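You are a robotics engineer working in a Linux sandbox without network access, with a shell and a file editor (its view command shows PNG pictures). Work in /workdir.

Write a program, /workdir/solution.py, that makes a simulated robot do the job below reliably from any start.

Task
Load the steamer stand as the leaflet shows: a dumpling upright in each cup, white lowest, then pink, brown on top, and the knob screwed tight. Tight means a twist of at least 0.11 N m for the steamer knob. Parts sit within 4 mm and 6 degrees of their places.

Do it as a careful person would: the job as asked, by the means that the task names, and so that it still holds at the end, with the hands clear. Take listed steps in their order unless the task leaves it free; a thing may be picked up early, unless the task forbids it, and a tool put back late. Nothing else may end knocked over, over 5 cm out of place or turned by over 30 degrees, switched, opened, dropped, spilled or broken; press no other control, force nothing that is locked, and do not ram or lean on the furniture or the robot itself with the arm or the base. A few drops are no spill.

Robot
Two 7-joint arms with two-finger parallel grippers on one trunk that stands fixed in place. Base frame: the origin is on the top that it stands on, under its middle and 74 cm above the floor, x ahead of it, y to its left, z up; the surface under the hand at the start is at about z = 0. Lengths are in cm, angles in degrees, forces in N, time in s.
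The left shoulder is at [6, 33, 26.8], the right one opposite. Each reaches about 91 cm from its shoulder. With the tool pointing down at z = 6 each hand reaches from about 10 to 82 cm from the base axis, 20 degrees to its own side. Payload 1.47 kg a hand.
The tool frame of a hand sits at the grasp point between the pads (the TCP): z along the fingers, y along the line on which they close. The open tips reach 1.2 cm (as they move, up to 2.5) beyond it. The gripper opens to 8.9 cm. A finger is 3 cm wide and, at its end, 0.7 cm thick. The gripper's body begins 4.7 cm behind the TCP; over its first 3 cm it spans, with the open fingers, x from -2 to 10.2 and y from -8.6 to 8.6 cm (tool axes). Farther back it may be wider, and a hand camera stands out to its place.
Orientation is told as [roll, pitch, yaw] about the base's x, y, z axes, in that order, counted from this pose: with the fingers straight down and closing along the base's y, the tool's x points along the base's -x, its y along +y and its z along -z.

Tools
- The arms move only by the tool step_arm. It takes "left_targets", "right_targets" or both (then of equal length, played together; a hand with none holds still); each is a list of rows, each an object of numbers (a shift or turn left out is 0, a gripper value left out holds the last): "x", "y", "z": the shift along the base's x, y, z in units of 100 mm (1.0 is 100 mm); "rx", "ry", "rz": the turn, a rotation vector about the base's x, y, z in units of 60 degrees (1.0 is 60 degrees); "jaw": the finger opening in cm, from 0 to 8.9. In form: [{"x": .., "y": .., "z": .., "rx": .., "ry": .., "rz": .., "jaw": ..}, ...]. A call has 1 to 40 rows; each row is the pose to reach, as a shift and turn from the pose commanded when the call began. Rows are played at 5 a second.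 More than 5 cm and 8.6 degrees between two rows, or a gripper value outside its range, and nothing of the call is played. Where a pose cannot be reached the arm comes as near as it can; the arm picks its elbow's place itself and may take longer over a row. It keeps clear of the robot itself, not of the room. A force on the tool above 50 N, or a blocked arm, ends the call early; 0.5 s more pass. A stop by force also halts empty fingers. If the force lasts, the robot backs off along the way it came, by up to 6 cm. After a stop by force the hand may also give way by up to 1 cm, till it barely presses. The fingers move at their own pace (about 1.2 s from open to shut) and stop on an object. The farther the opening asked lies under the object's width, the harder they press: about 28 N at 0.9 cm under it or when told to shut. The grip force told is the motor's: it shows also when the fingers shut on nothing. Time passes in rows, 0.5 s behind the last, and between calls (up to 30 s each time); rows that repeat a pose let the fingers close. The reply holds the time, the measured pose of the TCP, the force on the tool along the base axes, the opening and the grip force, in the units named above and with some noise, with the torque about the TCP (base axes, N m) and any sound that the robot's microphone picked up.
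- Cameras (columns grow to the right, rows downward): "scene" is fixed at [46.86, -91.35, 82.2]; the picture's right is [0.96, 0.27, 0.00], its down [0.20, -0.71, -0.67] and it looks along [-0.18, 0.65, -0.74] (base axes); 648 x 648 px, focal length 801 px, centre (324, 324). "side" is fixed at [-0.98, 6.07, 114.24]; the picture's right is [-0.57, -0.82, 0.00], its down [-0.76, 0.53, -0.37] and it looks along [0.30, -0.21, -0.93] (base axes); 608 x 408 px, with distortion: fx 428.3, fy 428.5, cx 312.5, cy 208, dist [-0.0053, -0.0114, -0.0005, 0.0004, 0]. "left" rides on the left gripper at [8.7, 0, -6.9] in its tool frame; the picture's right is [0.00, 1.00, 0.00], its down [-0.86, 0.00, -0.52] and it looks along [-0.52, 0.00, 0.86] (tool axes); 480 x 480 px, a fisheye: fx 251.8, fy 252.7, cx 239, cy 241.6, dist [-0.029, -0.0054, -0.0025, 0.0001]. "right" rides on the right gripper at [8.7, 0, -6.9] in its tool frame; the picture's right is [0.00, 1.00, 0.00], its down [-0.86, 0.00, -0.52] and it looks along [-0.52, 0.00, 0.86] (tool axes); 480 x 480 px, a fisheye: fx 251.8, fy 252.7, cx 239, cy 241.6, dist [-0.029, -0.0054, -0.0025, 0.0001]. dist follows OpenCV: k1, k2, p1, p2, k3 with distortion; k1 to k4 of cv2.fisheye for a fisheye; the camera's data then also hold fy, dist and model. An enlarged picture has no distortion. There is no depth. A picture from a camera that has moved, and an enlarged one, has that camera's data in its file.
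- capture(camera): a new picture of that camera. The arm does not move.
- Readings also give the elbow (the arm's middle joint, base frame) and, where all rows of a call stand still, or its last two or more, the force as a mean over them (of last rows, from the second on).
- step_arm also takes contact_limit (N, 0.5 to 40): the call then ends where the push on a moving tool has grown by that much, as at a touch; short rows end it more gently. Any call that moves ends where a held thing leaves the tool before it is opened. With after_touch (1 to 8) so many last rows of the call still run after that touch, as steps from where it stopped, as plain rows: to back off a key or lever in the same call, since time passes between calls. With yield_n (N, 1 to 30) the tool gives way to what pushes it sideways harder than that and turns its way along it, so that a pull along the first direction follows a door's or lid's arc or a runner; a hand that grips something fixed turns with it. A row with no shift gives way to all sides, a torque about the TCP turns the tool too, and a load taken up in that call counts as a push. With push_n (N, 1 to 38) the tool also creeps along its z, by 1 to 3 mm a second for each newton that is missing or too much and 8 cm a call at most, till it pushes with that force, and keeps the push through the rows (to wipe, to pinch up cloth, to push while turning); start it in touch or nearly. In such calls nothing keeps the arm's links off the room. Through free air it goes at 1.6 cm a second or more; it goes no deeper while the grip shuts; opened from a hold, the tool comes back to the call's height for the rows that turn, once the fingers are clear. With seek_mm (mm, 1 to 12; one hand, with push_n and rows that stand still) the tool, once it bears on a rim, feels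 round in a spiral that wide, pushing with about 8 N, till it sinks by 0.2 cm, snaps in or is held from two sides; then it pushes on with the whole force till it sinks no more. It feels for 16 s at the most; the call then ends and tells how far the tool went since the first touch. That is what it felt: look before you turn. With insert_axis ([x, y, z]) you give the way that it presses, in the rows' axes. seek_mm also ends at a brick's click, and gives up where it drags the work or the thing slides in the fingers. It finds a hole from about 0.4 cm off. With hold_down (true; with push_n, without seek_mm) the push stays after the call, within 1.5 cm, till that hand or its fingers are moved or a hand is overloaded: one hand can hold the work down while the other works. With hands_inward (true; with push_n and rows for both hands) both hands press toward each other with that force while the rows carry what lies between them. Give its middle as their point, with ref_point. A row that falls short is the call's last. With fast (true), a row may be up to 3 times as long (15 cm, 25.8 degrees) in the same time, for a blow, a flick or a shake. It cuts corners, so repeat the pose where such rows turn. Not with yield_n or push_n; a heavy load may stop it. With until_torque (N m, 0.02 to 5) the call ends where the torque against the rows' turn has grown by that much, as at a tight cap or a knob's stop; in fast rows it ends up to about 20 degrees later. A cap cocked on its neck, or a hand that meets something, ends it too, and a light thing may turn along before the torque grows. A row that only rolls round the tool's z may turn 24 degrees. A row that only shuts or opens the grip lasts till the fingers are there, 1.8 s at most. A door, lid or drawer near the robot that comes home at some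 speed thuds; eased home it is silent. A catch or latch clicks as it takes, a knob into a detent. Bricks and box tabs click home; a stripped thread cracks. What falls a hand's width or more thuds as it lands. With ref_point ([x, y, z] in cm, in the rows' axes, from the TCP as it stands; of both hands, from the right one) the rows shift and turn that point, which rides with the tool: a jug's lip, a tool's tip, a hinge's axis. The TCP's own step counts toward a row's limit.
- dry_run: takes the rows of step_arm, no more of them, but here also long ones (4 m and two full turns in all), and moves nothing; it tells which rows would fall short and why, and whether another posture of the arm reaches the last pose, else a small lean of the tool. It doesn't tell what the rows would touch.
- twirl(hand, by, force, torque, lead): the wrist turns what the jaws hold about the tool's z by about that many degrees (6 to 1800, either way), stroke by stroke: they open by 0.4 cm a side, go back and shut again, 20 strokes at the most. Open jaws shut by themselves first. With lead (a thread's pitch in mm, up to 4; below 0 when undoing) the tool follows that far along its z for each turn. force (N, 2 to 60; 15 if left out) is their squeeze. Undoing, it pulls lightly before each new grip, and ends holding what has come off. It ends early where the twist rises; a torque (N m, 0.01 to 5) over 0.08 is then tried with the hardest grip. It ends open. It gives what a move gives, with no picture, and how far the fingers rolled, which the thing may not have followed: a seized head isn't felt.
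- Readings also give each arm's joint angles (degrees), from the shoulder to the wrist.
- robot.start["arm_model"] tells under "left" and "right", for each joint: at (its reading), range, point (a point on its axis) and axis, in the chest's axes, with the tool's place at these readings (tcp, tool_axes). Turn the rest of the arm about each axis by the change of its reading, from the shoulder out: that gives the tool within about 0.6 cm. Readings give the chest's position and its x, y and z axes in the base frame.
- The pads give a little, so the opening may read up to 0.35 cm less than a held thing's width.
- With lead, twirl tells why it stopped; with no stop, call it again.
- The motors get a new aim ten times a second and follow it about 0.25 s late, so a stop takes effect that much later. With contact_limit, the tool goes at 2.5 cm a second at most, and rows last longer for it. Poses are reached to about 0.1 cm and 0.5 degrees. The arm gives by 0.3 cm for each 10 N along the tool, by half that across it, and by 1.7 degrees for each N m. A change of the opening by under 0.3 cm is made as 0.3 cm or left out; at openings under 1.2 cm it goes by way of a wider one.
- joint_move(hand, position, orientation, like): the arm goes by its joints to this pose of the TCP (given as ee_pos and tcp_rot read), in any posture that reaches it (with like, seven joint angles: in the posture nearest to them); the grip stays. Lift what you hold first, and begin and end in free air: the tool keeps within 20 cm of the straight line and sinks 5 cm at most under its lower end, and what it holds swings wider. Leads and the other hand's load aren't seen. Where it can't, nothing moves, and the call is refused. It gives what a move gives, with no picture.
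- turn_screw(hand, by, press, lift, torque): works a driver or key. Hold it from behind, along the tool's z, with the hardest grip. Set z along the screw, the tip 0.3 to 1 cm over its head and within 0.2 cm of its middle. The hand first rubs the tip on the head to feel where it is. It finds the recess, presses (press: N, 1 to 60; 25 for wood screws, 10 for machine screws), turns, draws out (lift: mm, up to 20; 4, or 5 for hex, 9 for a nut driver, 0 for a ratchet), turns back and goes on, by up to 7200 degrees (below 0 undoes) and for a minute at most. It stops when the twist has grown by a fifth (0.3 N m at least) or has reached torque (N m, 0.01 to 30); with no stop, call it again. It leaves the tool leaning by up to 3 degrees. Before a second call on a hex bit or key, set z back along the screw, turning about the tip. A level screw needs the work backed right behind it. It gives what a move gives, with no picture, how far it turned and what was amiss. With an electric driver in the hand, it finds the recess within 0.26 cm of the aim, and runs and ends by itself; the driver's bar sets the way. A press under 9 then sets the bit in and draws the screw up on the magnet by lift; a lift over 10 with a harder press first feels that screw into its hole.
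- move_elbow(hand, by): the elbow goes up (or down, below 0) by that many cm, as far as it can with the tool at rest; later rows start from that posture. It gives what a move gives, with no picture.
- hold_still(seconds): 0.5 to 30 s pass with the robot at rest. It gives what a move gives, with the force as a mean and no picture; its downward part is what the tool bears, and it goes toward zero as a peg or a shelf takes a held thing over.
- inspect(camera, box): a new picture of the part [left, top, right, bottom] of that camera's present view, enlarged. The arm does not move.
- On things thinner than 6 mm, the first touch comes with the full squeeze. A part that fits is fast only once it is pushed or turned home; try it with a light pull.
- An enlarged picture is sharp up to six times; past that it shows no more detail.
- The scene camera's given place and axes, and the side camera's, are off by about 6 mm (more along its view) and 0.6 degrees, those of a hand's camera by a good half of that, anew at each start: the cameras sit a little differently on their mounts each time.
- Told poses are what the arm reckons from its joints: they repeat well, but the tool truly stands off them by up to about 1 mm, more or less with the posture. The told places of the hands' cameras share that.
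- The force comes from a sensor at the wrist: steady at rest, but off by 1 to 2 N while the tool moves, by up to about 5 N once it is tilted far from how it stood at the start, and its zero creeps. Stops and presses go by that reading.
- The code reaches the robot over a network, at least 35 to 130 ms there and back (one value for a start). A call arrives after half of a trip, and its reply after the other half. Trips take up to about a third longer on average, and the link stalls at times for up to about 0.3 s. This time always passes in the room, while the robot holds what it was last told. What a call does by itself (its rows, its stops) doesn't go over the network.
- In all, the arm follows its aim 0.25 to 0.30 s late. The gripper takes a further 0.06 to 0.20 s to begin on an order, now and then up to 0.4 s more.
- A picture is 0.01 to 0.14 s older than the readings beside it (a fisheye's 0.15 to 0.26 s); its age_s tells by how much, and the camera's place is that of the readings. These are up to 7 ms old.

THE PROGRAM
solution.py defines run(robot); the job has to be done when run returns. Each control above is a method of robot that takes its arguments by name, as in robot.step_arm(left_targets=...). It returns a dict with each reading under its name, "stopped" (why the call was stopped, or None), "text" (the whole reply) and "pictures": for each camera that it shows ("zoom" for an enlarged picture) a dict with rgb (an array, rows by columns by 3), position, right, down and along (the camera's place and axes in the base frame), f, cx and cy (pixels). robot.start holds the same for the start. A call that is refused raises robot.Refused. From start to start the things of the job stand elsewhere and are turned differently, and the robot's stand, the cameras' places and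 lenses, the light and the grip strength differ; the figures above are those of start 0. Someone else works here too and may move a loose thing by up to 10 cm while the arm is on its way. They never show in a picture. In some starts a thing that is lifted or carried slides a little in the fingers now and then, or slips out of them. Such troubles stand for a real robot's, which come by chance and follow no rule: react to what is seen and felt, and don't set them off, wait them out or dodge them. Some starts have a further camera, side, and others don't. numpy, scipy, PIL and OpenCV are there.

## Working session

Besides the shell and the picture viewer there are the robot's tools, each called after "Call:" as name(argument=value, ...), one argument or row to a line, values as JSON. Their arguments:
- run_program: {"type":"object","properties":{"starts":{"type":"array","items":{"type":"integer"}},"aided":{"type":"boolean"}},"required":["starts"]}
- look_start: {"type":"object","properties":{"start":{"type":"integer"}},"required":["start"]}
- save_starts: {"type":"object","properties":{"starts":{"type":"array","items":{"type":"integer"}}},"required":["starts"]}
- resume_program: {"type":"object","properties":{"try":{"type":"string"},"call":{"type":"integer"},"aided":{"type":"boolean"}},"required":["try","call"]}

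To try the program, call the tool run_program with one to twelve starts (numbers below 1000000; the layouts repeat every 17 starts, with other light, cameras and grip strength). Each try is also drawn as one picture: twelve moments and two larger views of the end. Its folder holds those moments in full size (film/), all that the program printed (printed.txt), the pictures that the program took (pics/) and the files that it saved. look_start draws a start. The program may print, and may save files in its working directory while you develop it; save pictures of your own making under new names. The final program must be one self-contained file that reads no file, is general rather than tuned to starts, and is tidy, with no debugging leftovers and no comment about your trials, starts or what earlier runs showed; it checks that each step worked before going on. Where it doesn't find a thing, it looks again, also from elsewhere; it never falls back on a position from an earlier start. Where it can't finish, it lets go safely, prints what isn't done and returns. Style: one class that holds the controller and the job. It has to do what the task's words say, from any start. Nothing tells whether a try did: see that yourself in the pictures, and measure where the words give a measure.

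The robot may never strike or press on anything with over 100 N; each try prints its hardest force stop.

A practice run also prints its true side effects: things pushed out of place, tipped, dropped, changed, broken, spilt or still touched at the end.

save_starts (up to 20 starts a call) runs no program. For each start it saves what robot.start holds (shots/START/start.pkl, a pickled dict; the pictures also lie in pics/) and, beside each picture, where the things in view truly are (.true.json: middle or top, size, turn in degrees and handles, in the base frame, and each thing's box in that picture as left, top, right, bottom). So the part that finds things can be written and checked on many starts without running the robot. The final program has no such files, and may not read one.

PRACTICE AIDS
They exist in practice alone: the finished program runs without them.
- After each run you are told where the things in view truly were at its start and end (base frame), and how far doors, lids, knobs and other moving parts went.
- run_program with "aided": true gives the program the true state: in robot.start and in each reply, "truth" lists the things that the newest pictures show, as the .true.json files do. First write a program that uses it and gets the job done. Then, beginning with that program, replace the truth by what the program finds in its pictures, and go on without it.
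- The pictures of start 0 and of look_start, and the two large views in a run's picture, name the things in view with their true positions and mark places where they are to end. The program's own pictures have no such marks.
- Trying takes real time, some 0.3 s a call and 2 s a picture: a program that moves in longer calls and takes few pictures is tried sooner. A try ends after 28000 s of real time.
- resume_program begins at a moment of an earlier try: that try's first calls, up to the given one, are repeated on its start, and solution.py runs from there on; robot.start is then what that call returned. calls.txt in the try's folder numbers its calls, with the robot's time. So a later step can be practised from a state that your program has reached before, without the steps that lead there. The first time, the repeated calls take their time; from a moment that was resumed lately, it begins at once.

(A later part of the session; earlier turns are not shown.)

```bash
cd /workdir && cat src/20_vision.py src/30_class.py src/40_kin.py
```

```text
def grid(xs, ys, pitch, z=0.0):
    x, y = np.meshgrid(np.arange(*xs, pitch), np.arange(*ys, pitch), indexing="ij")
    return np.dstack([x, y, z + 0 * x])


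def circles(*rows):
    """Points and tangents of level circles (x, y, z, radius, count)."""
    points = [ring(r, np.arange(n) * 360 / n, z) + [x, y, 0] for x, y, z, r, n in rows]
    return np.vstack(points), np.vstack([ring(1, np.arange(n) * 360 / n + 90) for *_, n in rows])


def lines(*rows):
    """Points and tangents of straight lines (start, run, count)."""
    points = [np.linspace(start, np.add(start, run), n) for start, run, n in rows]
    return np.vstack(points), np.vstack([np.tile(unit(run), (n, 1)) for _, run, n in rows])


MAP = grid((-6, 74), (-90, 42), MAP_PITCH)
CUPS = ring(CUP_CIRCLE, [0, 90, 180, 270], CUP_FLOOR)
HOLES = np.vstack([ring(r, np.arange(4) * 90 + a, DECK) for r, a in ((5.0, 45), (6.4, 37.5), (6.4, 52.5))])
EDGES = {
    "plate": circles((0, 0, DECK, PLATE_RADIUS - 0.07, 72), *[(x, y, DECK, CUP_RADIUS, 24) for x, y, _ in CUPS],
                     *[(*hole, 0.19, 6) for hole in HOLES], (0, 0, HUB_TOP, 0.87, 12), (0, 0, HUB_TOP, 0.34, 8)),
    "stand": circles((0, 0, FOOT_TOP, FOOT_RADIUS, 90)),
    "leaflet": lines(((0, 0, 0), (0, LEAFLET_WIDTH, 0), 24), ((0, 0, 0), LEAFLET_RISE, 16),
                     ((0, LEAFLET_WIDTH, 0), LEAFLET_RISE, 16)),
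    "counter": lines(((0, 0, COUNTER_TOP), (50, 0, 0), 20), ((0, 0, COUNTER_TOP - COUNTER_SLAB), (50, 0, 0), 10),
                     ((0, COUNTER_GAP, 0), (50, 0, 0), 10), ((0, 0, COUNTER_TOP), (0, -25, 0), 16)),
}


def outline(kind, foot, rot, eye, count=48):
    """Points and tangents of the edges that a thing shows to an eye."""
    if kind in EDGES:
        points, tangents = EDGES[kind]
        return foot + points @ rot.T, tangents @ rot.T
    # A round thing is as wide, on each side, as its widest ring; this is worked out in its own axes.
    heights, radii = PROFILES[kind].T
    eye = np.linalg.solve(rot, eye - foot)
    sight = unit(heights.mean() * UP - eye)
    sideways = unit(np.cross(sight, [0.6, 0.8, 0.03]))
    tangents = ring(1, np.linspace(0, 360, 73))[:, :2] @ [sideways, np.cross(sight, sideways)]
    for _ in range(2):
        normals = unit(np.cross(tangents, sight))
        k = (np.outer(normals[:, 2], heights) + np.outer(np.hypot(*normals[:, :2].T), radii)).argmax(1)
        points = heights[k, None] * UP + radii[k, None] * unit(normals * [1, 1, 0])
        sight = points - eye
    length = np.r_[0, np.cumsum(np.linalg.norm(np.cross(np.diff(points, axis=0), unit(sight[1:])), axis=1))]
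    points = np.stack([np.interp(np.linspace(0, length[-1], count + 1), length, column) for column in points.T], 1) @ rot.T
    return foot + (points[1:] + points[:-1]) / 2, unit(np.diff(points, axis=0))


def body_balls(kind, foot, rot):
    """Balls (x, y, z, radius) that roughly fill a thing."""
    if kind == "plate":
        local = np.vstack([np.c_[ring(r, np.arange(n) * 360 / n, 0.8), np.full(n, 0.95)]
                           for r, n in ((6.9, 26), (5.2, 20), (3.5, 13), (1.8, 7))] + [balls((0, 0, 2.3), (0, 0, 3.9), 0.95, 0.95, 3)])
    elif kind == "stand":
        local = balls((0, 0, 2), (0, 0, ROD_TOP), 0.4, 0.4, 20)
    else:
        local = np.array([[0, 0, MIDDLE, 1.9]])
    return np.c_[local[:, :3] @ rot.T + foot, local[:, 3]]


def project(view, points):
    """Pixels of base-frame points in a view."""
    x, y, z = np.moveaxis((points - view["place"]) @ view["axes"].T, -1, 0)
    if view["fisheye"] is None:
        scale = 1 / np.maximum(z, 1e-3)
    else:
        off = np.hypot(x, y) + 1e-9
        angle = np.arctan2(off, z)
        scale = angle * np.polyval([*view["fisheye"][::-1], 1], np.minimum(angle, 1.4) ** 2) / off
    return np.stack([x * scale, y * scale], -1) * view["focal"] + view["centre"]


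def in_picture(view, points):
    pixels, size = project(view, points), np.array(view["rgb"].shape[1::-1])
    inside = ((pixels > 3) & (pixels < size - 4)).all(-1) & ((points - view["place"]) @ view["axes"][2] > 1)
    if view["fisheye"] is None:
        return inside
    return inside & (np.linalg.norm(pixels - size / 2, axis=-1) < 0.53 * size[0])


def sample(image, pixels):
    """Image values at an array of pixels."""
    flat = pixels.reshape(-1, pixels.shape[-2], 2).astype(np.float32)
    values = cv2.remap(image, flat, None, cv2.INTER_LINEAR, borderMode=cv2.BORDER_REPLICATE)
    return values.reshape(pixels.shape[:-1] + image.shape[2:])


def tones(rgb):
    return np.log(rgb.astype(np.float32) + 15) @ OPPONENT


def edge_field(tone):
    """Colour gradients as doubled-angle vectors: their energy, and their direction freed of contrast."""
    tone = cv2.GaussianBlur(tone, (0, 0), 1.0)
    gx, gy = cv2.Sobel(tone, -1, 1, 0, scale=0.125), cv2.Sobel(tone, -1, 0, 1, scale=0.125)
    energy = (gx ** 2 + gy ** 2).sum(2)
    field = np.dstack([(gx ** 2 - gy ** 2).sum(2), 2 * (gx * gy).sum(2)])
    grain = max(6 * float(np.quantile(energy, 0.3)), 2e-5)
    return dict(energy=field / grain, direction=field / (energy + grain)[..., None])


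def edge_normals(view, points, tangents):
    pixels = project(view, points)
    along = unit(project(view, points + 0.02 * tangents) - pixels)
    return pixels, along[..., ::-1] * [1, -1]


def across(field, pixels, normals):
    """How much of a doubled-angle field, at pixels, lies along the normals."""
    values = sample(field, pixels)
    return values[..., 0] * (normals[..., 0] ** 2 - normals[..., 1] ** 2) + values[..., 1] * 2 * normals.prod(-1)


def agreement(view, points, tangents):
    """From -1 to 1: whether the picture has an edge along each tangent."""
    return across(view["direction"], *edge_normals(view, points, tangents))


def nearest_edges(view, points, tangents, reach):
    """For each point, the picture's likeliest edge within reach: its pixel, normal per cm and weight."""
    pixels, normals = edge_normals(view, points, tangents)
    scale = np.linalg.norm(project(view, points + 0.02 * view["axes"][0]) - pixels, axis=1) / 0.02
    span = np.clip(reach * np.median(scale), 2.5, 40)
    steps = np.arange(-np.ceil(span * 2), np.ceil(span * 2) + 1) / 2
    probes = pixels[:, None] + steps[:, None] * normals[:, None]
    strength = np.sqrt(np.maximum(across(view["energy"], probes, normals[:, None]), 0))
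    before, peak, after = strength[:, :-2], strength[:, 1:-1], strength[:, 2:]
    clean = np.maximum(across(view["direction"], probes, normals[:, None]), 0)[:, 1:-1]
    merit = (peak > before) * (peak >= after) * clean * peak / (peak + 4) * np.exp(-(steps[1:-1] / span) ** 2)
    best = np.arange(len(points)), merit.argmax(1)
    bend = np.maximum(2 * peak[best] - before[best] - after[best], 1e-6)
    offset = steps[1:-1][best[1]] + np.clip((after[best] - before[best]) / bend, -1, 1) / 4
    return pixels + offset[:, None] * normals, normals / scale[:, None], np.sqrt(merit[best])


def match(field, points, tangents):
    """For each cell of a map's direction field, the mean agreement with a level outline centred there."""
    half = int(abs(points[:, :2]).max() / MAP_PITCH) + 2
    kernel = np.zeros((2 * half + 1, 2 * half + 1, 2), np.float32)
    cells = np.rint(points[:, :2] / MAP_PITCH).astype(int) + half
    x, y = tangents[:, :2].T
    np.add.at(kernel, tuple(cells.T), np.c_[x * x - y * y, -2 * x * y] / len(points))
    return sum(cv2.filter2D(field[..., k], -1, kernel[..., k], borderType=cv2.BORDER_CONSTANT) for k in (0, 1))


def peaks(score, apart, least):
    """Cells of a map that score highest within apart cm, best first."""
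    size = 2 * int(apart / MAP_PITCH) + 1
    cells = np.argwhere((cv2.dilate(score, np.ones((size, size))) == score) & (score > least))
    return sorted(map(tuple, cells), key=lambda cell: -score[cell])


def likeness(tone):
    """The kind of small thing that a colour is nearest to, and how far off it is."""
    off = {kind: np.linalg.norm((tone - usual) / TONE_SPREAD) for kind, usual in TONES.items()}
    return min(off, key=off.get), min(off.values())


class Setback(Exception):
    """A step did not work out; the job looks again and tries anew."""


class Steamer:
    """Controller of both arms, and the job.

    A thing is a dict of its kind, the place of its foot and its axes (rot). Those on the stand
    have a tier, and the one in the fingers has its foot and axes in the tool frame (in_hand).
    """

    def __init__(self, robot):
        self.robot, self.state, self.hand = robot, dict(robot.start), "right"
        self.rng = np.random.default_rng(0)
        self.arm = {hand: self.read_arm_model(hand) for hand in ("left", "right")}
        self.mount = np.zeros(6)
        self.wide = self.as_view(robot.start["pictures"][self.hand])
        self.things, self.plates, self.tight = [], [], False
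        self.stand = self.held = self.tray = self.leaflet = self.border = None
        # Until the room is mapped, the hand keeps high and away from the far wall.
        self.blocks = MAST + [((73, -300, 0), (200, 300, 200)), ((48, -300, 44), (200, -63, 200)),
                              ((60, -300, 0), (200, 300, 27))]
        self.clutter = 17.0

    # ------------------------------------------------------------------ kinematics

    def read_arm_model(self, hand):
        """Joint places and axes with all joints at zero, and the links' balls."""
        model = self.robot.start["arm_model"][hand]
        chest = np.array(self.robot.start["chest position"])
        points = np.array(model["point"] + [model["tcp"]]) + chest
        axes, tool = unit(model["axis"]), np.array(model["tool_axes"]).T
        for j in range(6, -1, -1):
            back = Rotation.from_rotvec(-axes[j] * model["at"][j], degrees=True).as_matrix()
            points[j + 1:] = (points[j + 1:] - points[j]) @ back.T + points[j]
            axes[j + 1:] = axes[j + 1:] @ back.T
            tool = back @ tool
        about = np.abs(axes).argmax(1)
        origins = np.vstack([points[0], points[:7]])
        rows = [(link, balls(*row) + [*(points[0] - origins[link]), 0]) for link, *row in LINKS]
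        limits = np.array(model["range"], float)
        limits[5, 0] = 0
        return dict(points=points, about=about, sign=np.sign(axes[range(7), about]), tool=np.round(tool),
                    limits=limits, balls=np.vstack([b for _, b in rows]),
                    link=np.concatenate([[link] * len(b) for link, b in rows]))

    def frames(self, hand, q):
        """Axes and origins of the base, the seven links and the tool for postures q."""
        arm, q = self.arm[hand], np.atleast_2d(q)
        axes, origin = np.empty((len(q), 9, 3, 3)), np.empty((len(q), 9, 3))
        axes[:, 0], origin[:, :2] = np.eye(3), arm["points"][0]
        for j in range(7):
            axes[:, j + 1] = axes[:, j] @ turn(arm["about"][j], arm["sign"][j] * q[:, j])
            origin[:, j + 2] = origin[:, j + 1] + axes[:, j + 1] @ (arm["points"][j + 1] - arm["points"][j])
        axes[:, 8] = axes[:, 7] @ arm["tool"]
        return axes, origin

    def tool_at(self, hand, q):
        axes, origin = self.frames(hand, q)
        return origin[:, 8], axes[:, 8]

    def jacobian(self, hand, axes, origin):
        arm = self.arm[hand]
        spin = np.stack([axes[:, j, :, arm["about"][j]] * arm["sign"][j] for j in range(7)], 1)
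        shift = np.cross(spin, origin[:, 8:] - origin[:, 1:8]) / 30
        return np.concatenate([shift, spin], 2).transpose(0, 2, 1)

    def postures(self, hand, places, rots, step=8.0):
        """Closed-form postures for tool poses, sampled over the last joint: (pose index, joints)."""
        arm = self.arm[hand]
        pts, last = arm["points"], np.arange(-168, 168.1, step)
        upper, fore = pts[3] - pts[0], pts[4] - pts[3]
        places, rots = np.reshape(places, (-1, 3)), np.reshape(rots, (-1, 3, 3))
        index, q7 = np.repeat(np.arange(len(places)), len(last)), np.tile(last, len(places))
        r6 = rots[index] @ arm["tool"].T @ turn(2, -q7)
        wrist = places[index] - pts[0] - r6 @ (pts[7] - pts[4])
        bend = ((wrist ** 2).sum(1) - upper @ upper - fore @ fore) / (2 * np.sqrt((upper @ upper) * (fore @ fore)))
        q4 = np.degrees(np.arccos(np.clip(bend, -1, 1)) + np.arctan2(upper[0], upper[2]) - np.arctan2(fore[0], fore[2]))
        elbow = turn(1, q4)
        w, w3, f3 = unit(wrist), unit(upper + elbow @ fore), elbow[:, :, 2]
        along, n3 = (w3 * f3).sum(1), unit(np.cross(w3, f3))
        # The forearm lies on a cone about the line to the wrist, square to the sixth axis.
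        lean = (r6[:, :, 1] * w).sum(1)
        u = unit(r6[:, :, 1] - w * lean[:, None])
        cos = -along * lean / np.sqrt(np.maximum((1 - along ** 2) * (1 - lean ** 2), 1e-12))
        sin = np.sqrt(np.maximum(1 - cos ** 2, 0))
        valid, found = (abs(bend) < 1) & (abs(cos) < 1), []
        for side in (-1, 1):
            n = np.cross(w, u * cos[:, None] + side * np.cross(w, u) * sin[:, None])
            r3 = np.stack([w, n, np.cross(w, n)], 2) @ np.stack([w3, n3, np.cross(w3, n3)], 1)
            rest = (r3 @ elbow).transpose(0, 2, 1) @ r6
            q1, q3, q5, q6 = np.degrees(np.arctan2(
                [r3[:, 1, 2], r3[:, 2, 1], -rest[:, 0, 1], -rest[:, 2, 0]],
                [r3[:, 0, 2], -r3[:, 2, 0], rest[:, 1, 1], rest[:, 2, 2]]))
            q2 = np.degrees(np.arccos(np.clip(r3[:, 2, 2], -1, 1)))
            found += [np.c_[q1, q2, q3, q4, q5, q6, q7], np.c_[wrap(q1 + 180), -q2, wrap(q3 + 180), q4, q5, q6, q7]]
        q = np.vstack(found) * arm["sign"]
        keep = np.tile(valid, 4) & (self.joint_room(hand, q) > 0)
        return np.tile(index, 4)[keep], q[keep]

    def joint_room(self, hand, q):
        """Degrees left before a joint comes near its stop."""
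        limits = self.arm[hand]["limits"]
        return np.minimum(q - limits[:, 0], limits[:, 1] - q).min(-1) - 5

    def follow(self, hand, q, shift, steps):
        """Postures that the arm passes through when the tool is shifted along a line."""
        q = np.array(np.atleast_2d(q), float)
        start, rot = self.tool_at(hand, q)
        trail, off = [q], np.zeros(len(q))
        for k in range(1, steps + 1):
            for _ in range(3):
                axes, origin = self.frames(hand, q)
                miss = np.c_[(start + np.asarray(shift) * k / steps - origin[:, 8]) / 30,
                             np.cross(axes[:, 8], rot, axis=1).sum(2) / 2]
                jac = self.jacobian(hand, axes, origin)
                gain = np.linalg.solve(jac @ jac.transpose(0, 2, 1) + 1e-4 * np.eye(6), miss[..., None])
                q = q + np.degrees(jac.transpose(0, 2, 1) @ gain)[..., 0]
            off = np.maximum(off, np.linalg.norm(miss, axis=1) * 30)
            trail.append(q)
        return np.stack(trail, 1), off < 0.1

    def awkwardness(self, hand, q):
        """Cost of postures: a low elbow, joints near their stops, nearness to a singularity."""
        axes, origin = self.frames(hand, q)
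        jac = self.jacobian(hand, axes, origin)
        agility = np.sqrt(np.maximum(np.linalg.eigvalsh(jac @ jac.transpose(0, 2, 1))[:, 0], 0))
        return (np.maximum(45 - origin[:, 4, 2], 0) / 12 + np.maximum(15 - self.joint_room(hand, q), 0) / 15
                + np.maximum(0.22 - agility, 0) * 15 + (abs(q[:, 2]) + abs(q[:, 4])) / 200)
```

```bash
cd /workdir && cat src/50_plan.py src/60_move.py
```

```text
    # ------------------------------------------------------------------ keeping clear

    def posts(self, skip):
        """What stands on the table, as upright cylinders (x, y, radius, top)."""
        rows = [(0.0, 0.0, 5.5, 8.0)]
        for thing in self.things:
            if any(thing is other for other in (*skip, self.held)):
                continue
            x, y, z = thing["place"]
            if thing["kind"] == "plate":
                rows += [(x, y, PLATE_RADIUS, z + DECK), (x, y, HUB_RADIUS, z + HUB_TOP)]
            elif thing["kind"] == "stand":
                rows += [(x, y, FOOT_RADIUS, 0.6), (x, y, ROD_RADIUS, ROD_TOP)]
            elif tilt_of(thing["rot"]) > 20:
                rows.append((*middle(thing)[:2], 2.0, middle(thing)[2] + 1.9))
            else:
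                height, radius = PROFILES[thing["kind"]].max(0)
                rows.append((x, y, radius, z + height))
        return np.array(rows)

    def gap_to_room(self, p):
        """Distance of points from the furniture, the leaflet and the robot's mast."""
        gap = np.full(p.shape[:-1], 99.0)
        for low, high in self.blocks:
            out = np.maximum(np.asarray(low) - p, p - np.asarray(high))
            gap = np.minimum(gap, np.linalg.norm(np.maximum(out, 0), axis=-1) + np.minimum(out.max(-1), 0))
        if self.leaflet is None:
            return gap
        corner, axes = self.leaflet
        x, y, z = np.moveaxis((p - corner) @ axes, -1, 0)
        face = np.maximum((z * LEAFLET_RISE[0] - x * LEAFLET_RISE[2]) / np.linalg.norm(LEAFLET_RISE), z - LEAFLET_RISE[2])
        return np.minimum(gap, outside(np.maximum(-y, y - LEAFLET_WIDTH), face) - 0.5)

    def gap_to_pedestal(self, p):
        """Distance of points from the base of the working arm."""
        x, y, z = np.moveaxis(p[..., None, :] - self.arm[self.hand]["points"][0] * [1, 1, 0], -1, 0)
        ahead, radius, bottom, top = PEDESTAL.T
        return outside(np.hypot(x - ahead, y) - radius, np.maximum(bottom - z, z - top)).min(-1)

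    def gap_to_all(self, p, skip=()):
        return np.minimum(np.minimum(self.gap_to_things(p, skip), self.gap_to_room(p)), self.gap_to_pedestal(p))

    def elbow_room(self, spots, skip=()):
        """How far spots on the table lie from everything, as seen from above."""
        return np.minimum(self.gap_to_all(spots + 0.5 * UP, skip), self.gap_to_pedestal(spots + 5 * UP))

    def gap_to_things(self, p, skip=()):
        """Distance of points from the loose things and the tray's rim."""
        gap = np.full(p.shape[:-1], 99.0)
        low = p[..., 2] < ROD_TOP + 9
        x, y, z = p[low].T
        posts = self.posts(skip)
        side = np.hypot(x[:, None] - posts[:, 0], y[:, None] - posts[:, 1]) - posts[:, 2]
        above = z[:, None] - posts[:, 3]
        if self.tray is not None:
            side = np.c_[side, abs(self.outside_tray(p[low]) + TRAY_RIM[0] / 2) - TRAY_RIM[0] / 2]
            above = np.c_[above, z - TRAY_RIM[1]]
        gap[low] = outside(side, above).min(1)
        return gap

    def outside_tray(self, p):
        centre, axes = self.tray
        out = abs((p - centre) @ axes)[..., :2] - TRAY_HALF + TRAY_CORNER
        return np.linalg.norm(np.maximum(out, 0), axis=-1) + np.minimum(out.max(-1), 0) - TRAY_CORNER

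    def arm_balls(self, hand, q, tool):
        """Centres (postures, balls, 3), radii and links of the arm with the tool's balls."""
        axes, origin = self.frames(hand, q)
        link = np.r_[self.arm[hand]["link"], np.full(len(tool), 8)]
        local = np.vstack([self.arm[hand]["balls"], tool])
        return np.einsum("nbij,bj->nbi", axes[:, link], local[:, :3]) + origin[:, link], local[:, 3], link

    def arm_gap(self, hand, q, tool):
        """Spare room of the arm's links from the room, and of links and tool from the robot itself."""
        p, r, link = self.arm_balls(hand, q, tool)

        def between(a, ra, b, rb):
            square = (a ** 2).sum(2)[:, :, None] + (b ** 2).sum(2)[:, None] - 2 * a @ b.transpose(0, 2, 1)
            return (np.sqrt(np.maximum(square, 0)) - ra[:, None] - rb).min((1, 2))

        limbs = (link >= 2) & (link < 8)
        near = np.minimum(np.minimum(self.gap_to_room(p[:, limbs]), self.gap_to_things(p[:, limbs])), p[:, limbs, 2] - 4)
        gaps = [(near - r[limbs]).min(1) - 1.5]
        for a, b in (((0, 1, 2), (5, 6, 7)), ((0,), (3, 4)), ((1, 2, 3, 4), (8,))):
            a, b = np.isin(link, a), np.isin(link, b)
            gaps.append(between(p[:, a], r[a], p[:, b], r[b]) - 0.5)
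        wrist, camera = link == 5, (link == 8) & (np.r_[np.zeros(len(r) - len(tool)), tool[:, 0]] > 7)
        gaps.append(between(p[:, wrist], r[wrist], p[:, camera], r[camera]) - 0.5)
        other = "left" if hand == "right" else "right"
        po, ro, _ = self.arm_balls(other, self.joints(other), hand_balls(8.9))
        big, mine = ro > 1.1, (link >= 2) & (r > 0.85)
        gaps.append(between(p[:, mine], r[mine], po[:, big], ro[big]) - 3.0)
        return np.min(gaps, 0)

    # ------------------------------------------------------------------ planning

    def stations(self, foot, offset, rots, rise, opening, kind, skip=(), slack=0.15):
        """Ways to bring the hand down from rise (a vector) until its point offset lies at foot, best first.

        Each way holds its cost, the tool's axes (one of rots) and the postures at its two ends.
        """
        hand, places = self.hand, foot - rots @ offset
        tool = hand_balls(opening)
        p = tool[:, :3] @ rots.transpose(0, 2, 1) + places[:, None]
        aloft = (p[..., 2] - 1.3 * tool[:, 3]).min(1) > self.on_ground(foot)[2]
        p = p[:, None] + np.array([0, 0.15, 0.35, 0.65, 1])[:, None, None] * rise
        snug = (self.gap_to_all(p, skip) - tool[:, 3]).min((1, 2))
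        usable = np.flatnonzero(aloft & (snug > slack))
        index, q = self.postures(hand, places[usable], rots[usable])
        if not len(q):
            return []
        index = usable[index]
        tool = np.vstack([tool, body_balls(kind, offset, rots[0].T)])
        cost = self.awkwardness(hand, q) + crowding(self.arm_gap(hand, q, tool[tool[:, 3] > 0.85]), 2.5)
        best = [k for i in usable for k in np.flatnonzero(index == i)[np.argsort(cost[index == i])[:4]] if cost[k] < 9]
        if not best:
            return []
        trail, tracks = self.follow(hand, q[best], rise, 5)
        flat = trail.reshape(-1, 7)
        cost = (self.awkwardness(hand, flat) + crowding(self.arm_gap(hand, flat, tool), 2.5)
                + 99 * (self.joint_room(hand, flat) < 0)).reshape(len(best), -1).max(1)
        cost += 2 * crowding(snug[index[best]] - slack, 1.4) + 99 * ~tracks + abs(np.diff(trail, axis=1)).max((1, 2)) / 40
        return [dict(cost=cost[k], rot=rots[index[best[k]]], low=trail[k, 0], q=trail[k, -1], offset=offset, rise=rise)
                for k in np.argsort(cost) if cost[k] < 12]

    def travel_gap(self, hand, q, lean=180):
        """Spare room of arm, hand and load on their way over the table; the load may lean so far."""
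        tool = hand_balls(self.opening(hand))
        tool = np.vstack([tool[tool[:, 3] > 0.75], [[0, s * (self.opening(hand) / 2 + 0.3), 1.2, 1.7] for s in (-1, 1)]])
        place, rot = self.tool_at(hand, q)
        gap = 99.0
        if self.held is not None and hand == self.hand:
            load = body_balls(self.held["kind"], *self.held["in_hand"])
            tool = np.vstack([tool, load[:26]])
            gap = lean - tilt_of(rot @ self.held["in_hand"][1])
        p = tool[:, :3] @ rot.transpose(0, 2, 1) + place[:, None]
        near = np.minimum(self.gap_to_all(p), p[..., 2] - self.clutter)
        return np.minimum(np.minimum((near - tool[:, 3]).min(1) - 2.0, self.arm_gap(hand, q, tool) - 1.0), gap)

    def route(self, hand, start, goal, barred, lean):
        """A chain of postures from start to goal whose joint-wise legs are clear, or None.

        A tree of legs grows from each end until the two meet. Close to an end, the way may be as
        tight as it is there.
        """
        ends = np.array([start, goal])
        slack, (spots, rots) = np.minimum(self.travel_gap(hand, ends) - 0.1, 0), self.tool_at(hand, ends)
        if self.held is not None:
            lean += tilt_of(rots @ self.held["in_hand"][1]).max()

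        def advance(a, b):
            """The part of the leg from a to b that is clear, from 0 to 1."""
            if any(abs(np.array([a, b]) - legs).max() < 3 for leg in barred for legs in (leg, leg[::-1])):
                return 0.0
            q = np.linspace(a, b, int(abs(b - a).max() / 2.0) + 3)
            for k in range(0, len(q), 24):
                away = np.linalg.norm(self.tool_at(hand, q[k:k + 24])[0][:, None] - spots, axis=2)
                tight = self.travel_gap(hand, q[k:k + 24], lean) < (slack * np.clip(1.5 - away / 8, 0, 1)).min(1)
                if tight.any():
                    return max(k + tight.argmax() - 2, 0) / (len(q) - 1)
            return 1.0

        def nearest(tree, q):
            return min(tree, key=lambda chain: np.linalg.norm((chain[-1] - q) * [2, 2, 1.5, 1.5, 1, 1, 0.5]))

        trees, limits = [[[start]], [[goal]]], self.arm[hand]["limits"]
        for attempt in range(300):
            side = attempt % 2
            chain = trees[side][-1]
            if attempt:
                if attempt <= 8:
                    aim = self.follow(hand, chain[-1], 5 * UP, 2)[0][0, -1]
                else:
                    aim = self.rng.normal(ends[side] + self.rng.random() * (ends[1 - side] - ends[side]), self.rng.uniform(15, 60))
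                    chain = nearest(trees[side], aim)
                aim = np.clip(aim, limits[:, 0] + 6, limits[:, 1] - 6)
                part = advance(chain[-1], aim)
                if part == 0:
                    continue
                chain = chain + [chain[-1] + part * (aim - chain[-1])]
                trees[side].append(chain)
            other = nearest(trees[1 - side], chain[-1]) if attempt > 8 else trees[1 - side][-1]
            if advance(chain[-1], other[-1]) == 1:
                rest = (chain + other[::-1])[::1 - 2 * side]
                short = [rest.pop(0)]
                while rest:
                    k = next((k for k in range(len(rest) - 1, 0, -1) if advance(short[-1], rest[k]) == 1), 0)
                    short, rest = short + [rest[k]], rest[k + 1:]
                return short
        return None

    # ------------------------------------------------------------------ moving

    def call(self, name, **arguments):
        reply = getattr(self.robot, name)(**arguments)
        self.state.update(reply)
        return reply

    def joints(self, hand):
        return np.array(self.state[hand + "_joint angles"])

    def opening(self, hand):
        return self.state[hand + "_opening"]

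    def pose(self, hand):
        rot = Rotation.from_euler("xyz", self.state[hand + "_tcp_rot"], degrees=True).as_matrix()
        return np.array(self.state[hand + "_ee_pos"]), rot @ TOOL_DOWN

    def travel(self, hand, goal):
        """Go to a posture by the joints, round whatever is in the way; False if there is no way."""
        barred = []
        while len(barred) < 4:
            chain = self.route(hand, self.joints(hand), goal, barred, 50)
            if chain is None and self.held is not None:
                chain = self.route(hand, self.joints(hand), goal, barred, 180)
            if chain is None:
                break
            try:
                for leg in zip(chain, chain[1:]):
                    self.swing(hand, *leg)
                return True
            except self.robot.Refused:
                barred.append(np.array(leg))
        return False

    def travel_to_any(self, hand, q):
        """Go to the easiest of several postures."""
        if len(q):
            cost = (self.awkwardness(hand, q) + crowding(self.travel_gap(hand, q), 2.0)
                    + np.linalg.norm(q - self.joints(hand), axis=1) / 250)
            for k in np.argsort(cost)[:12:4]:
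                if cost[k] < 6 and self.travel(hand, q[k]):
                    return
        raise Setback("the %s arm cannot get there" % hand)

    def swing(self, hand, start, goal):
        """One joint-wise leg, halved until the tool keeps near the straight line."""
        if abs(goal - start).max() < 0.5:
            return
        places, rots = self.tool_at(hand, np.linspace(start, goal, 13))
        if (np.linalg.norm(places - np.linspace(places[0], places[-1], 13), axis=1).max() > 14
                or places[:, 2].min() < places[[0, -1], 2].min() - 3):
            self.swing(hand, start, (start + goal) / 2)
            self.swing(hand, (start + goal) / 2, goal)
            return
        angles = Rotation.from_matrix(rots[-1] @ TOOL_DOWN).as_euler("xyz", degrees=True)
        reply = self.call("joint_move", hand=hand, position=places[-1].tolist(), orientation=angles.tolist(),
                          like=goal.tolist())
        if reply["stopped"]:
            raise Setback("the %s arm was stopped: %s" % (hand, reply["stopped"]))

    def rows(self, shift, spin=(0, 0, 0), pace=2.0, twist=5.0, rest=0):
        """Rows along a straight line, pace cm and twist degrees apart; spin is a rotation vector."""
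        count = int(max(1, np.ceil(np.linalg.norm(shift) / pace), np.ceil(np.linalg.norm(spin) / twist)))
        count = min(count, 40 - rest)
        whole = np.r_[np.asarray(shift) / 10, np.asarray(spin) / 60]
        return [dict(zip(("x", "y", "z", "rx", "ry", "rz"), (whole * min(k / count, 1)).tolist()))
                for k in range(1, count + rest + 1)]

    def step(self, rows, **options):
        """Play rows with the working hand; True if the call ended early."""
        return bool(self.call("step_arm", **{self.hand + "_targets": rows}, **options)["stopped"])

    def glide(self, place, rot=None, pace=2.0, twist=5.0, rest=0, **options):
        """Move the working hand along a straight line to a pose; True if a touch that was asked for ended it."""
        here, facing = self.pose(self.hand)
        spin = np.zeros(3) if rot is None else Rotation.from_matrix(rot @ facing.T).as_rotvec(degrees=True)
        stopped = self.step(self.rows(place - here, spin, pace, twist, rest), **options)
        if stopped and not options:
            raise Setback("the hand was stopped: " + self.state["stopped"])
        if not stopped and np.linalg.norm(self.pose(self.hand)[0] - place) > 0.6:
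            raise Setback("the hand fell short of its aim")
        return stopped

    def shift(self, by, **options):
        return self.glide(self.pose(self.hand)[0] + by, **options)

    def set_jaw(self, opening):
        """Drive the fingers to an opening and wait until they are at rest."""
        for _ in range(8):
            before = self.opening(self.hand)
            if not self.step([{"jaw": float(opening)}]) and abs(self.opening(self.hand) - before) < 0.07:
                break

    def settle(self):
        self.call("hold_still", seconds=0.5)
```

```bash
cd /workdir && cat src/70_look.py src/80_map.py
```

```text
    # ------------------------------------------------------------------ pictures

    def as_view(self, picture):
        """A picture of the working hand's camera with its corrected pose and its edges."""
        told = np.array([picture["right"], picture["down"], picture["along"]])
        view = dict(told=(np.array(picture["position"]), Rotation.from_matrix(told).as_matrix()),
                    focal=np.array([picture["f"], picture.get("fy", picture["f"])]),
                    centre=np.array([picture["cx"], picture["cy"]]), fisheye=picture.get("dist"),
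                    rgb=picture["rgb"], tool=self.pose(self.hand), opening=self.opening(self.hand),
                    joints={hand: self.joints(hand) for hand in self.arm}, **edge_field(tones(picture["rgb"])))
        return self.corrected(view, self.mount)

    @staticmethod
    def corrected(view, mount):
        """The view with its told pose shifted and turned by mount, in the camera's axes."""
        place, axes = view["told"]
        return dict(view, place=place + mount[:3] @ axes, axes=spun(mount[3:]) @ axes)

    def camera_at(self, place, rot):
        """The wide view that the working hand's camera has with the tool at this pose."""
        was, faced = self.wide["tool"]
        told, axes = self.wide["told"]
        carry = rot @ faced.T
        return self.corrected(dict(self.wide, told=(place + carry @ (told - was), axes @ carry.T)), self.mount)

    def capture(self):
        return self.as_view(self.call("capture", camera=self.hand)["pictures"][self.hand])

    def enlarge(self, centre, radius):
        """A picture of a ball's worth of the scene, enlarged unless it is wide already."""
        view = self.camera_at(*self.pose(self.hand))
        sideways = np.linalg.svd([centre - view["place"]])[2][1:]
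        pixels = project(view, centre + ring(radius, np.arange(0, 360, 30))[:, :2] @ sideways)
        half = max(np.ptp(pixels, axis=0).max() / 2, 30)
        if half > 135:
            return self.capture()
        middle = np.clip((pixels.min(0) + pixels.max(0)) / 2, half, np.array(view["rgb"].shape[1::-1]) - half)
        box = [int(round(v)) for v in (*(middle - half), *(middle + half))]
        return self.as_view(self.call("inspect", camera=self.hand, box=box)["pictures"]["zoom"])

    def go_and_look(self, spot, height, tilt, back=0.0, azimuths=range(0, 360, 15)):
        """Bring the camera to a height over spot, back cm aside, with the hand leaning by tilt."""
        rots = leaning(np.array(azimuths), tilt)
        was, faced = self.wide["tool"]
        eyes = np.r_[spot[:2], 0] + ring(back, azimuths, height)
        _, q = self.postures(self.hand, eyes - rots @ (faced.T @ (self.wide["told"][0] - was)), rots)
        self.travel_to_any(self.hand, q)

    def unhidden(self, view, points, things):
        """Which points the view shows past the robot, the room and these things."""
        cover = [body_balls(thing["kind"], thing["place"], thing["rot"]) for thing in things]
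        for hand, q in view["joints"].items():
            centres, radii, _ = self.arm_balls(hand, q, hand_balls(view["opening"] if hand == self.hand else 8.9))
            cover.append(np.c_[centres[0], radii])
        cover = np.vstack(cover) - [*view["place"], 0]
        cover = cover[np.linalg.norm(cover[:, :3], axis=1) > cover[:, 3] + 1.5]
        away, sight = np.linalg.norm(cover[:, :3], axis=1), unit(points - view["place"])
        along, length = sight @ cover[:, :3].T, np.linalg.norm(points - view["place"], axis=-1, keepdims=True)
        hit = (along > 0) & (along < length) & (away ** 2 - along ** 2 < (cover[:, 3] + 0.02 * away) ** 2)
        way = points[..., None, :] - sight[..., None, :] * np.minimum(np.arange(0, 25, 4.0), length)[..., None]
        return ~hit.any(-1) & (self.gap_to_room(way).min(-1) > -0.5) & in_picture(view, points)

    # ------------------------------------------------------------------ measuring

    def fit(self, thing, views, freedom, reach, shape=np.eye(3), calibrate=False):
        """Fit a thing's outline to the edges in views: its foot, its axes and the mean agreement.

        The rows of freedom are the likely shifts and turns, about its foot; shape squashes it.
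        With calibrate, the camera's place on its mount is fitted too.
        """
        others = [other for other in self.things if other is not thing and other["kind"] != "stand"
                  and (other["kind"] != "plate" or other["place"][2] > thing["place"][2] + 1)]
        loose = np.array([0.4, 0.4, 0.7, 0.4, 0.4, 0.4] if calibrate else [])
        x = np.zeros(len(loose) + len(freedom))

        def unpack(x):
            change = x[len(loose):] @ np.array(freedom)
            mount = self.mount + x[:6] * loose if calibrate else self.mount
            foot, rot = thing["place"] + change[:3], spun(change[3:]) @ thing["rot"]
            seen = [self.corrected(view, mount) for view in views]
            return mount, foot, rot, [(view, *outline(thing["kind"], foot, rot @ shape, view["place"])) for view in seen]

        def misfit(x):
            off = np.concatenate([((project(view, points) - pixels) * normals).sum(1) for (view, points, _), (pixels, normals, _)
                                  in zip(unpack(x)[3], edges)]) * 3 / reach
            return np.r_[weights * np.sign(off) * np.sqrt(np.log1p(off ** 2)), x * 0.7]

        while reach > 0.1:
            edges = [nearest_edges(*shown, reach) for shown in unpack(x)[3]]
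            visible = np.concatenate([self.unhidden(view, points, others) for view, points, _ in unpack(x)[3]])
            weights = visible * np.concatenate([weight for *_, weight in edges])
            x = least_squares(misfit, x, method="lm", diff_step=1e-4, max_nfev=150).x
            reach *= 0.7
        self.mount, foot, rot, shown = unpack(x)
        support = np.concatenate([np.max([agreement(view, points + nudge, tangents) for nudge in
                                          np.outer([-0.06, 0, 0.06], [1, 1, 1])[:, None] * unit(np.cross(tangents, points - view["place"]))], 0)
                                  for view, points, tangents in shown])
        return foot, rot, (support * visible).sum() / max(visible.sum(), 0.25 * len(visible))

    @staticmethod
    def search(kind, view, poses, shifts, shape=np.eye(3)):
        """Of these poses (foot, axes), each moved by these shifts, the one whose outline suits the view best."""
        best, shifts = (-9, *poses[0]), shifts.reshape(-1, 1, 3)
        for foot, rot in poses:
            points, tangents = outline(kind, foot, rot @ shape, view["place"])
            keep = in_picture(view, points)
            if keep.any():
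                score = agreement(view, points[keep] + shifts, tangents[keep]).mean(1)
                if score.max() > best[0]:
                    best = score.max(), foot + shifts[score.argmax(), 0], rot
        return best[1:]

    def settled(self, thing, view, reach, rots):
        """The pose (foot, axes, agreement) of a thing at rest near its place, turned about as one of rots."""
        kind, before, spot = thing["kind"], dict(thing), spot_under(thing)
        thing["place"], thing["rot"] = self.search(kind, view, [(resting(kind, spot, rot), rot) for rot in rots],
                                                   grid((-reach, reach + 0.01), (-reach, reach + 0.01), 0.1))
        axis, freedom = thing["rot"][:, 2], list(np.diag([0.5, 0.5, 0.02, 0, 0, 10])[[0, 1, 2, 5][:4 if kind == "plate" else 2]])
        if 20 < tilt_of(thing["rot"]) < 170:
            freedom += [np.r_[0.1 * UP, 0, 0, 0]] + pivots(MIDDLE * axis, (UP, 15), (unit(np.cross(axis, UP)), 4))
        found = self.fit(thing, [view], freedom, 0.3)
        thing.update(before)
        return found

    def measure(self, thing, view=None, reach=1.0, yaws=(0,)):
        """Look at a thing at rest and bring its pose up to date; False if it is not there."""
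        kind = thing["kind"]
        view = view or self.enlarge(middle(thing), {"plate": PLATE_RADIUS, "stand": FOOT_RADIUS}.get(kind, 2.2) + reach)
        foot, rot, support = self.settled(thing, view, reach, [np.eye(3)] if kind in PROFILES else turn(2, yaws) @ thing["rot"])
        self.note("measure", dict(thing, place=foot, rot=rot), view, support)
        for tilt in TOPPLED.get(kind, ()):
            *pose, lying = self.settled(thing, view, reach, turn(2, np.arange(0, 360, 20)) @ turn(1, tilt))
            self.note("lying", dict(thing, place=pose[0], rot=pose[1]), lying)
            if lying > support + 0.1:
                (foot, rot), support = pose, lying
        if support >= 0.45:
            thing.update(place=foot, rot=rot)
        return support >= 0.45

    def measure_held(self, view=None, standing=False):
        """Look at the thing in the fingers and bring its pose there up to date; False if it is not seen."""
        thing, (tool, axes) = self.held, self.pose(self.hand)
        kind, (foot, rot) = thing["kind"], self.held_pose()
        plate, across, level = kind == "plate", axes[:, 1], np.cross(axes[:, 1], UP)
        view = view or self.enlarge(foot + MIDDLE * rot[:, 2], 9 if plate else 3.2)
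        squash = max(1 - self.opening(self.hand) / 3.37, 0) * (kind in COLOURS)
        shape = np.eye(3) - squash * np.outer(across @ rot, across @ rot)
        shifts = [0.1 * across] + ([0.2 * level, 0.2 * UP] if plate else [0.2 * level] if standing else [0.3 * UP])
        turns = [(across, 3 if plate else 2)] + [(axes[:, 0], 0.5), (rot[:, 2], 3)] * plate
        pinch = tool + axes[:, 2] * 1.5 - foot
        freedom = [np.r_[shift, 0, 0, 0] for shift in shifts] + pivots(pinch, *turns)
        thing.update(place=foot, rot=rot)
        found = self.fit(thing, [view], freedom, 0.5, shape)
        if found[2] < 0.55 and not standing:
            # It may have sagged, swung or spun between the fingers.
            swings = [spun(across * swing) @ spun(rot[:, 2] * spin) for swing in range(-21, 22, 3)
                      for spin in (range(-42, 43, 6) if plate else (0,))]
            thing["place"], thing["rot"] = self.search(kind, view, [(foot + pinch - swing @ pinch, swing @ rot) for swing in swings],
                                                       np.outer(np.arange(-1.8, 0.5, 0.1), UP), shape)
            found = max(found, self.fit(thing, [view], freedom, 0.5, shape), key=lambda found: found[2])
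        self.note("held", dict(thing, place=found[0], rot=found[1]), view, found[2])
        if found[2] >= 0.42:
            foot, rot = found[:2]
        thing.update(place=foot, rot=rot, in_hand=((foot - tool) @ axes, axes.T @ rot))
        return found[2] >= 0.42

    def measure_rod(self):
        """Where the end of the rod stands in the hub of the top plate, which leaves it some play."""
        rod = dict(kind="rod", place=self.stand["place"] + KNOB_SEAT * UP, rot=np.eye(3))
        view = self.enlarge(rod["place"] + 0.6 * UP, 1.6)
        rod["place"] = self.search("rod", view, [(rod["place"], rod["rot"])], grid((-0.24, 0.25), (-0.24, 0.25), 0.03))[0]
        foot, _, support = self.fit(rod, [view], np.diag([0.05, 0.05, 0, 0, 0, 0])[:2], 0.11)
        self.note("rod", dict(rod, place=foot), view, support)
        return foot * [1, 1, 0] if support > 0.4 else self.stand["place"]

    def note(self, *what):
        pass

    def calibrate(self):
        """Find how the camera sits on its mount, from a plate seen from several sides."""
        plate = min(self.loose("plate"), key=lambda thing: apart(thing["place"], (34, -12)), default=None)
        if plate is None:
            raise Setback("no plate is in sight")
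        views, toward = [], heading(self.arm[self.hand]["points"][0] - plate["place"])
        for height, tilt, back, side, spread in ((26, -20, -3, 0, 180), (23, 0, 9, -110, 30), (23, 0, 9, 0, 30),
                                                 (23, 0, 9, 110, 30), (16, 35, 16, 0, 180)):
            try:
                self.go_and_look(plate["place"], height, tilt, back, toward + side + np.arange(-spread, spread + 1, 15))
            except Setback:
                continue
            self.settle()
            views.append(self.enlarge(plate["place"] + DECK * UP, PLATE_RADIUS + 1))
        if len(views) < 3:
            raise Setback("the camera cannot be brought round a plate")
        self.mount = np.zeros(6)
        plate["place"], plate["rot"], support = self.fit(plate, views, np.diag([1, 1, 0.01, 0, 0, 10])[[0, 1, 2, 5]], 1.1,
                                                         calibrate=True)
        self.note("calibrate", plate, views, support)
        if support < 0.5:
            self.mount = np.zeros(6)
            raise Setback("the plate did not stay still while the camera was calibrated")

    # ------------------------------------------------------------------ mapping the table

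    def survey(self, scatter=0.0):
        """Wide pictures of the whole table from above."""
        views = []
        for eye in ((20, -5), (42, -5), (36, -33), (38, -56), (18, -60)):
            try:
                self.go_and_look(eye + self.rng.uniform(-scatter, scatter, 2), 46 - scatter, -20,
                                 azimuths=range(-120, -40, 15) if eye[1] < -50 else range(0, 360, 15))
            except Setback:
                continue
            views.append(self.capture())
        if not views:
            raise Setback("the arm cannot get above the table")
        return views

    def map_room(self, views):
        """Find the leaflet and the counter, and with them the wall and the shelf."""
        views = [self.corrected(view, self.mount) for view in views]

        def best(kind, places, yaws):
            places, found = places.reshape(-1, 1, 3), []
            for rot in turn(2, yaws):
                points, tangents = outline(kind, places, rot, None)
                score = sum((agreement(view, points, tangents) * in_picture(view, points)
                             * (project(view, points)[..., 1] < 0.62 * len(view["rgb"]))).mean(1) for view in views)
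                found.append((score.max(), places[score.argmax(), 0], rot))
            score, place, rot = max(found, key=lambda row: row[0])
            self.note("room", kind, score, place)
            if score < 0.6:
                raise Setback("the %s was not found" % kind)
            return place, rot

        x, y, _ = best("leaflet", grid((45, 66), (-75, -20), 0.4), [0])[0]
        leaflet = best("leaflet", grid((x - 2, x + 2), (y - 2, y + 2), 0.2), np.arange(-5, 5.1))
        x, y, _ = best("counter", grid((5, 25), (y - 36, y - 15), 0.3), [0])[0]
        wall = leaflet[0][0] + LEAFLET_RISE[0] + 3.5
        self.leaflet = leaflet
        self.blocks = MAST + [((wall, -300, 0), (200, 300, 200)), ((x - 0.3, -300, 0), (200, y + 0.4, COUNTER_TOP + 0.2)),
                              ((wall - 26, -300, 44), (200, y - 3, 200))]

    def overhead(self, views, z):
        """The views laid over each other on the level z: edge directions, and colours against the table's."""
        field = tone = total = 0
        cells, coarse = MAP + z * UP, MAP[2::5, 2::5] + z * UP
        stack = [thing for thing in self.things if "tier" in thing and thing["place"][2] > z]
        for view in views:
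            view = self.corrected(view, self.mount)
            weight = self.unhidden(view, coarse, stack) * np.clip(unit(view["place"] - coarse)[..., 2] - 0.55, 0, 1) ** 2
            weight = cv2.resize(weight.astype(np.float32), MAP.shape[1::-1])[..., None]
            seen = tones(sample(view["rgb"], project(view, cells)))
            if (weight > 0.02).any():
                field = field + edge_field(seen)["direction"] * weight
                tone = tone + (seen - np.median(seen[weight[..., 0] > 0.02], 0)) * weight
                total = total + weight
        return field / (total + 0.005), tone / (total + 1e-6)

    def map_things(self, views):
        """Find the stand, the tray and everything that is not on the stand yet."""
        def turned(field, cell):
            window = cv2.getRectSubPix(field[..., 0], (91, 91), (float(cell[1]), float(cell[0]))), cv2.getRectSubPix(
                field[..., 1], (91, 91), (float(cell[1]), float(cell[0])))
            rots = turn(2, np.arange(0, 90, 3.0))
            cups = circles(*[(x, y, 0, CUP_RADIUS, 60) for x, y, _ in CUPS])
            return max(rots, key=lambda rot: match(np.dstack(window), cups[0] @ rot.T, cups[1] @ rot.T)[45, 45])

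        def discs_in(field, circle):
            bases = [np.zeros(3)] + [arm["points"][0] for arm in self.arm.values()]
            return [cell for cell in peaks(match(field, *circle), 4, 0.48) if min(apart(MAP[cell], base) for base in bases) > 10]

        rim = circles((0, 0, 0, PLATE_RADIUS - 0.05, 200))
        top = self.plates[-1] if self.plates else None
        field = self.overhead(views, top["place"][2] + DECK if top else FOOT_TOP)[0]
        cells = discs_in(field, rim if top else circles((0, 0, 0, FOOT_RADIUS, 200)))
        if top:
            cells = sorted((cell for cell in cells if apart(MAP[cell], top["place"]) < 12),
                           key=lambda cell: apart(MAP[cell], top["place"]))
        if not cells:
            raise Setback("the stand was not found")
        if top:
            spin = wrap(heading(turned(field, cells[0])[:, 0]) - heading(top["rot"][:, 0]), 90)
            self.shift_stack(top["place"], MAP[cells[0]], spin if abs(spin) > 4 else 0)
        else:
            self.stand = dict(kind="stand", place=MAP[cells[0]], rot=np.eye(3), tier=-1)
            self.things = [self.stand]
        self.things = [thing for thing in self.things if "tier" in thing]

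        field, tone = self.overhead(views, DECK)
        for cell in discs_in(field, rim):
            if len(self.plates) + len(self.loose("plate")) < 3 and apart(MAP[cell], self.stand["place"]) > 8:
                self.things.append(dict(kind="plate", place=MAP[cell], rot=turned(field, cell)))
        discs = [(thing["place"], PLATE_RADIUS if thing["kind"] == "plate" else FOOT_RADIUS)
                 for thing in self.things if thing["kind"] in EDGES]
        border = max(place[1] + radius for place, radius in discs) if self.border is None else self.border

        self.tray = None
        leaf = cv2.morphologyEx((tone[..., 1] < -0.3).astype(np.uint8), cv2.MORPH_OPEN, np.ones((5, 5)))
        count, labels, stats, _ = cv2.connectedComponentsWithStats(leaf)
        if count > 1 and stats[1:, 4].max() * MAP_PITCH ** 2 > 200:
            centre, size, yaw = cv2.minAreaRect(MAP[labels == 1 + stats[1:, 4].argmax()][:, :2].astype(np.float32))
            self.tray = np.r_[centre, 0], turn(2, yaw + 90 * (size[1] > size[0]))

        score = np.maximum(*[match(field, *circles((0, 0, 0, radius, 48))) for radius in (1.5, 1.72)])
        tone = cv2.GaussianBlur(tone, (0, 0), 0.55 / MAP_PITCH)
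        for cell in peaks(score, 2, 0.4):
            kind, off = likeness(tone[cell])
            if (off < 2.2 - 0.9 * (score[cell] < 0.55) and MAP[cell][1] < border
                    and all(apart(MAP[cell], place) > radius + 0.3 for place, radius in discs)
                    and sum(thing["kind"] == kind for thing in self.things) < (1 if kind == "knob" else 4)):
                self.things.append(dict(kind=kind, place=self.on_ground(MAP[cell]), rot=np.eye(3)))
        self.note("map", views)

    def fence_off(self):
        """Whatever stands to the left of the steamer's parts belongs to someone else: keep off it."""
        if len(self.loose("plate")) < 3:
            raise Setback("not all plates are in sight")
        self.border = max(plate["place"][1] for plate in self.loose("plate")) + PLATE_RADIUS + 0.5
        self.blocks = self.blocks + [((8, self.border, 0), (80, 200, 9)), ((self.leaflet[0][0], self.border + 3, 0), (80, 200, 27))]
        self.clutter = HUB_TOP

    def on_ground(self, place):
        """The place at the height of what lies under it."""
        return np.r_[place[:2], TRAY_FLOOR if self.tray and self.outside_tray(place) < -1 else 0]

    def loose(self, kind):
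        return [thing for thing in self.things if thing["kind"] == kind and "tier" not in thing]

    def shift_stack(self, was, now, spin, but=None):
        """Move the stand and its load as its axis went from was to now and it turned by spin."""
        for thing in self.things:
            if "tier" in thing and thing is not but:
                thing["place"] = np.r_[now[:2], was[2]] + turn(2, spin) @ (thing["place"] - was)
                thing["rot"] = turn(2, spin) @ thing["rot"]
```

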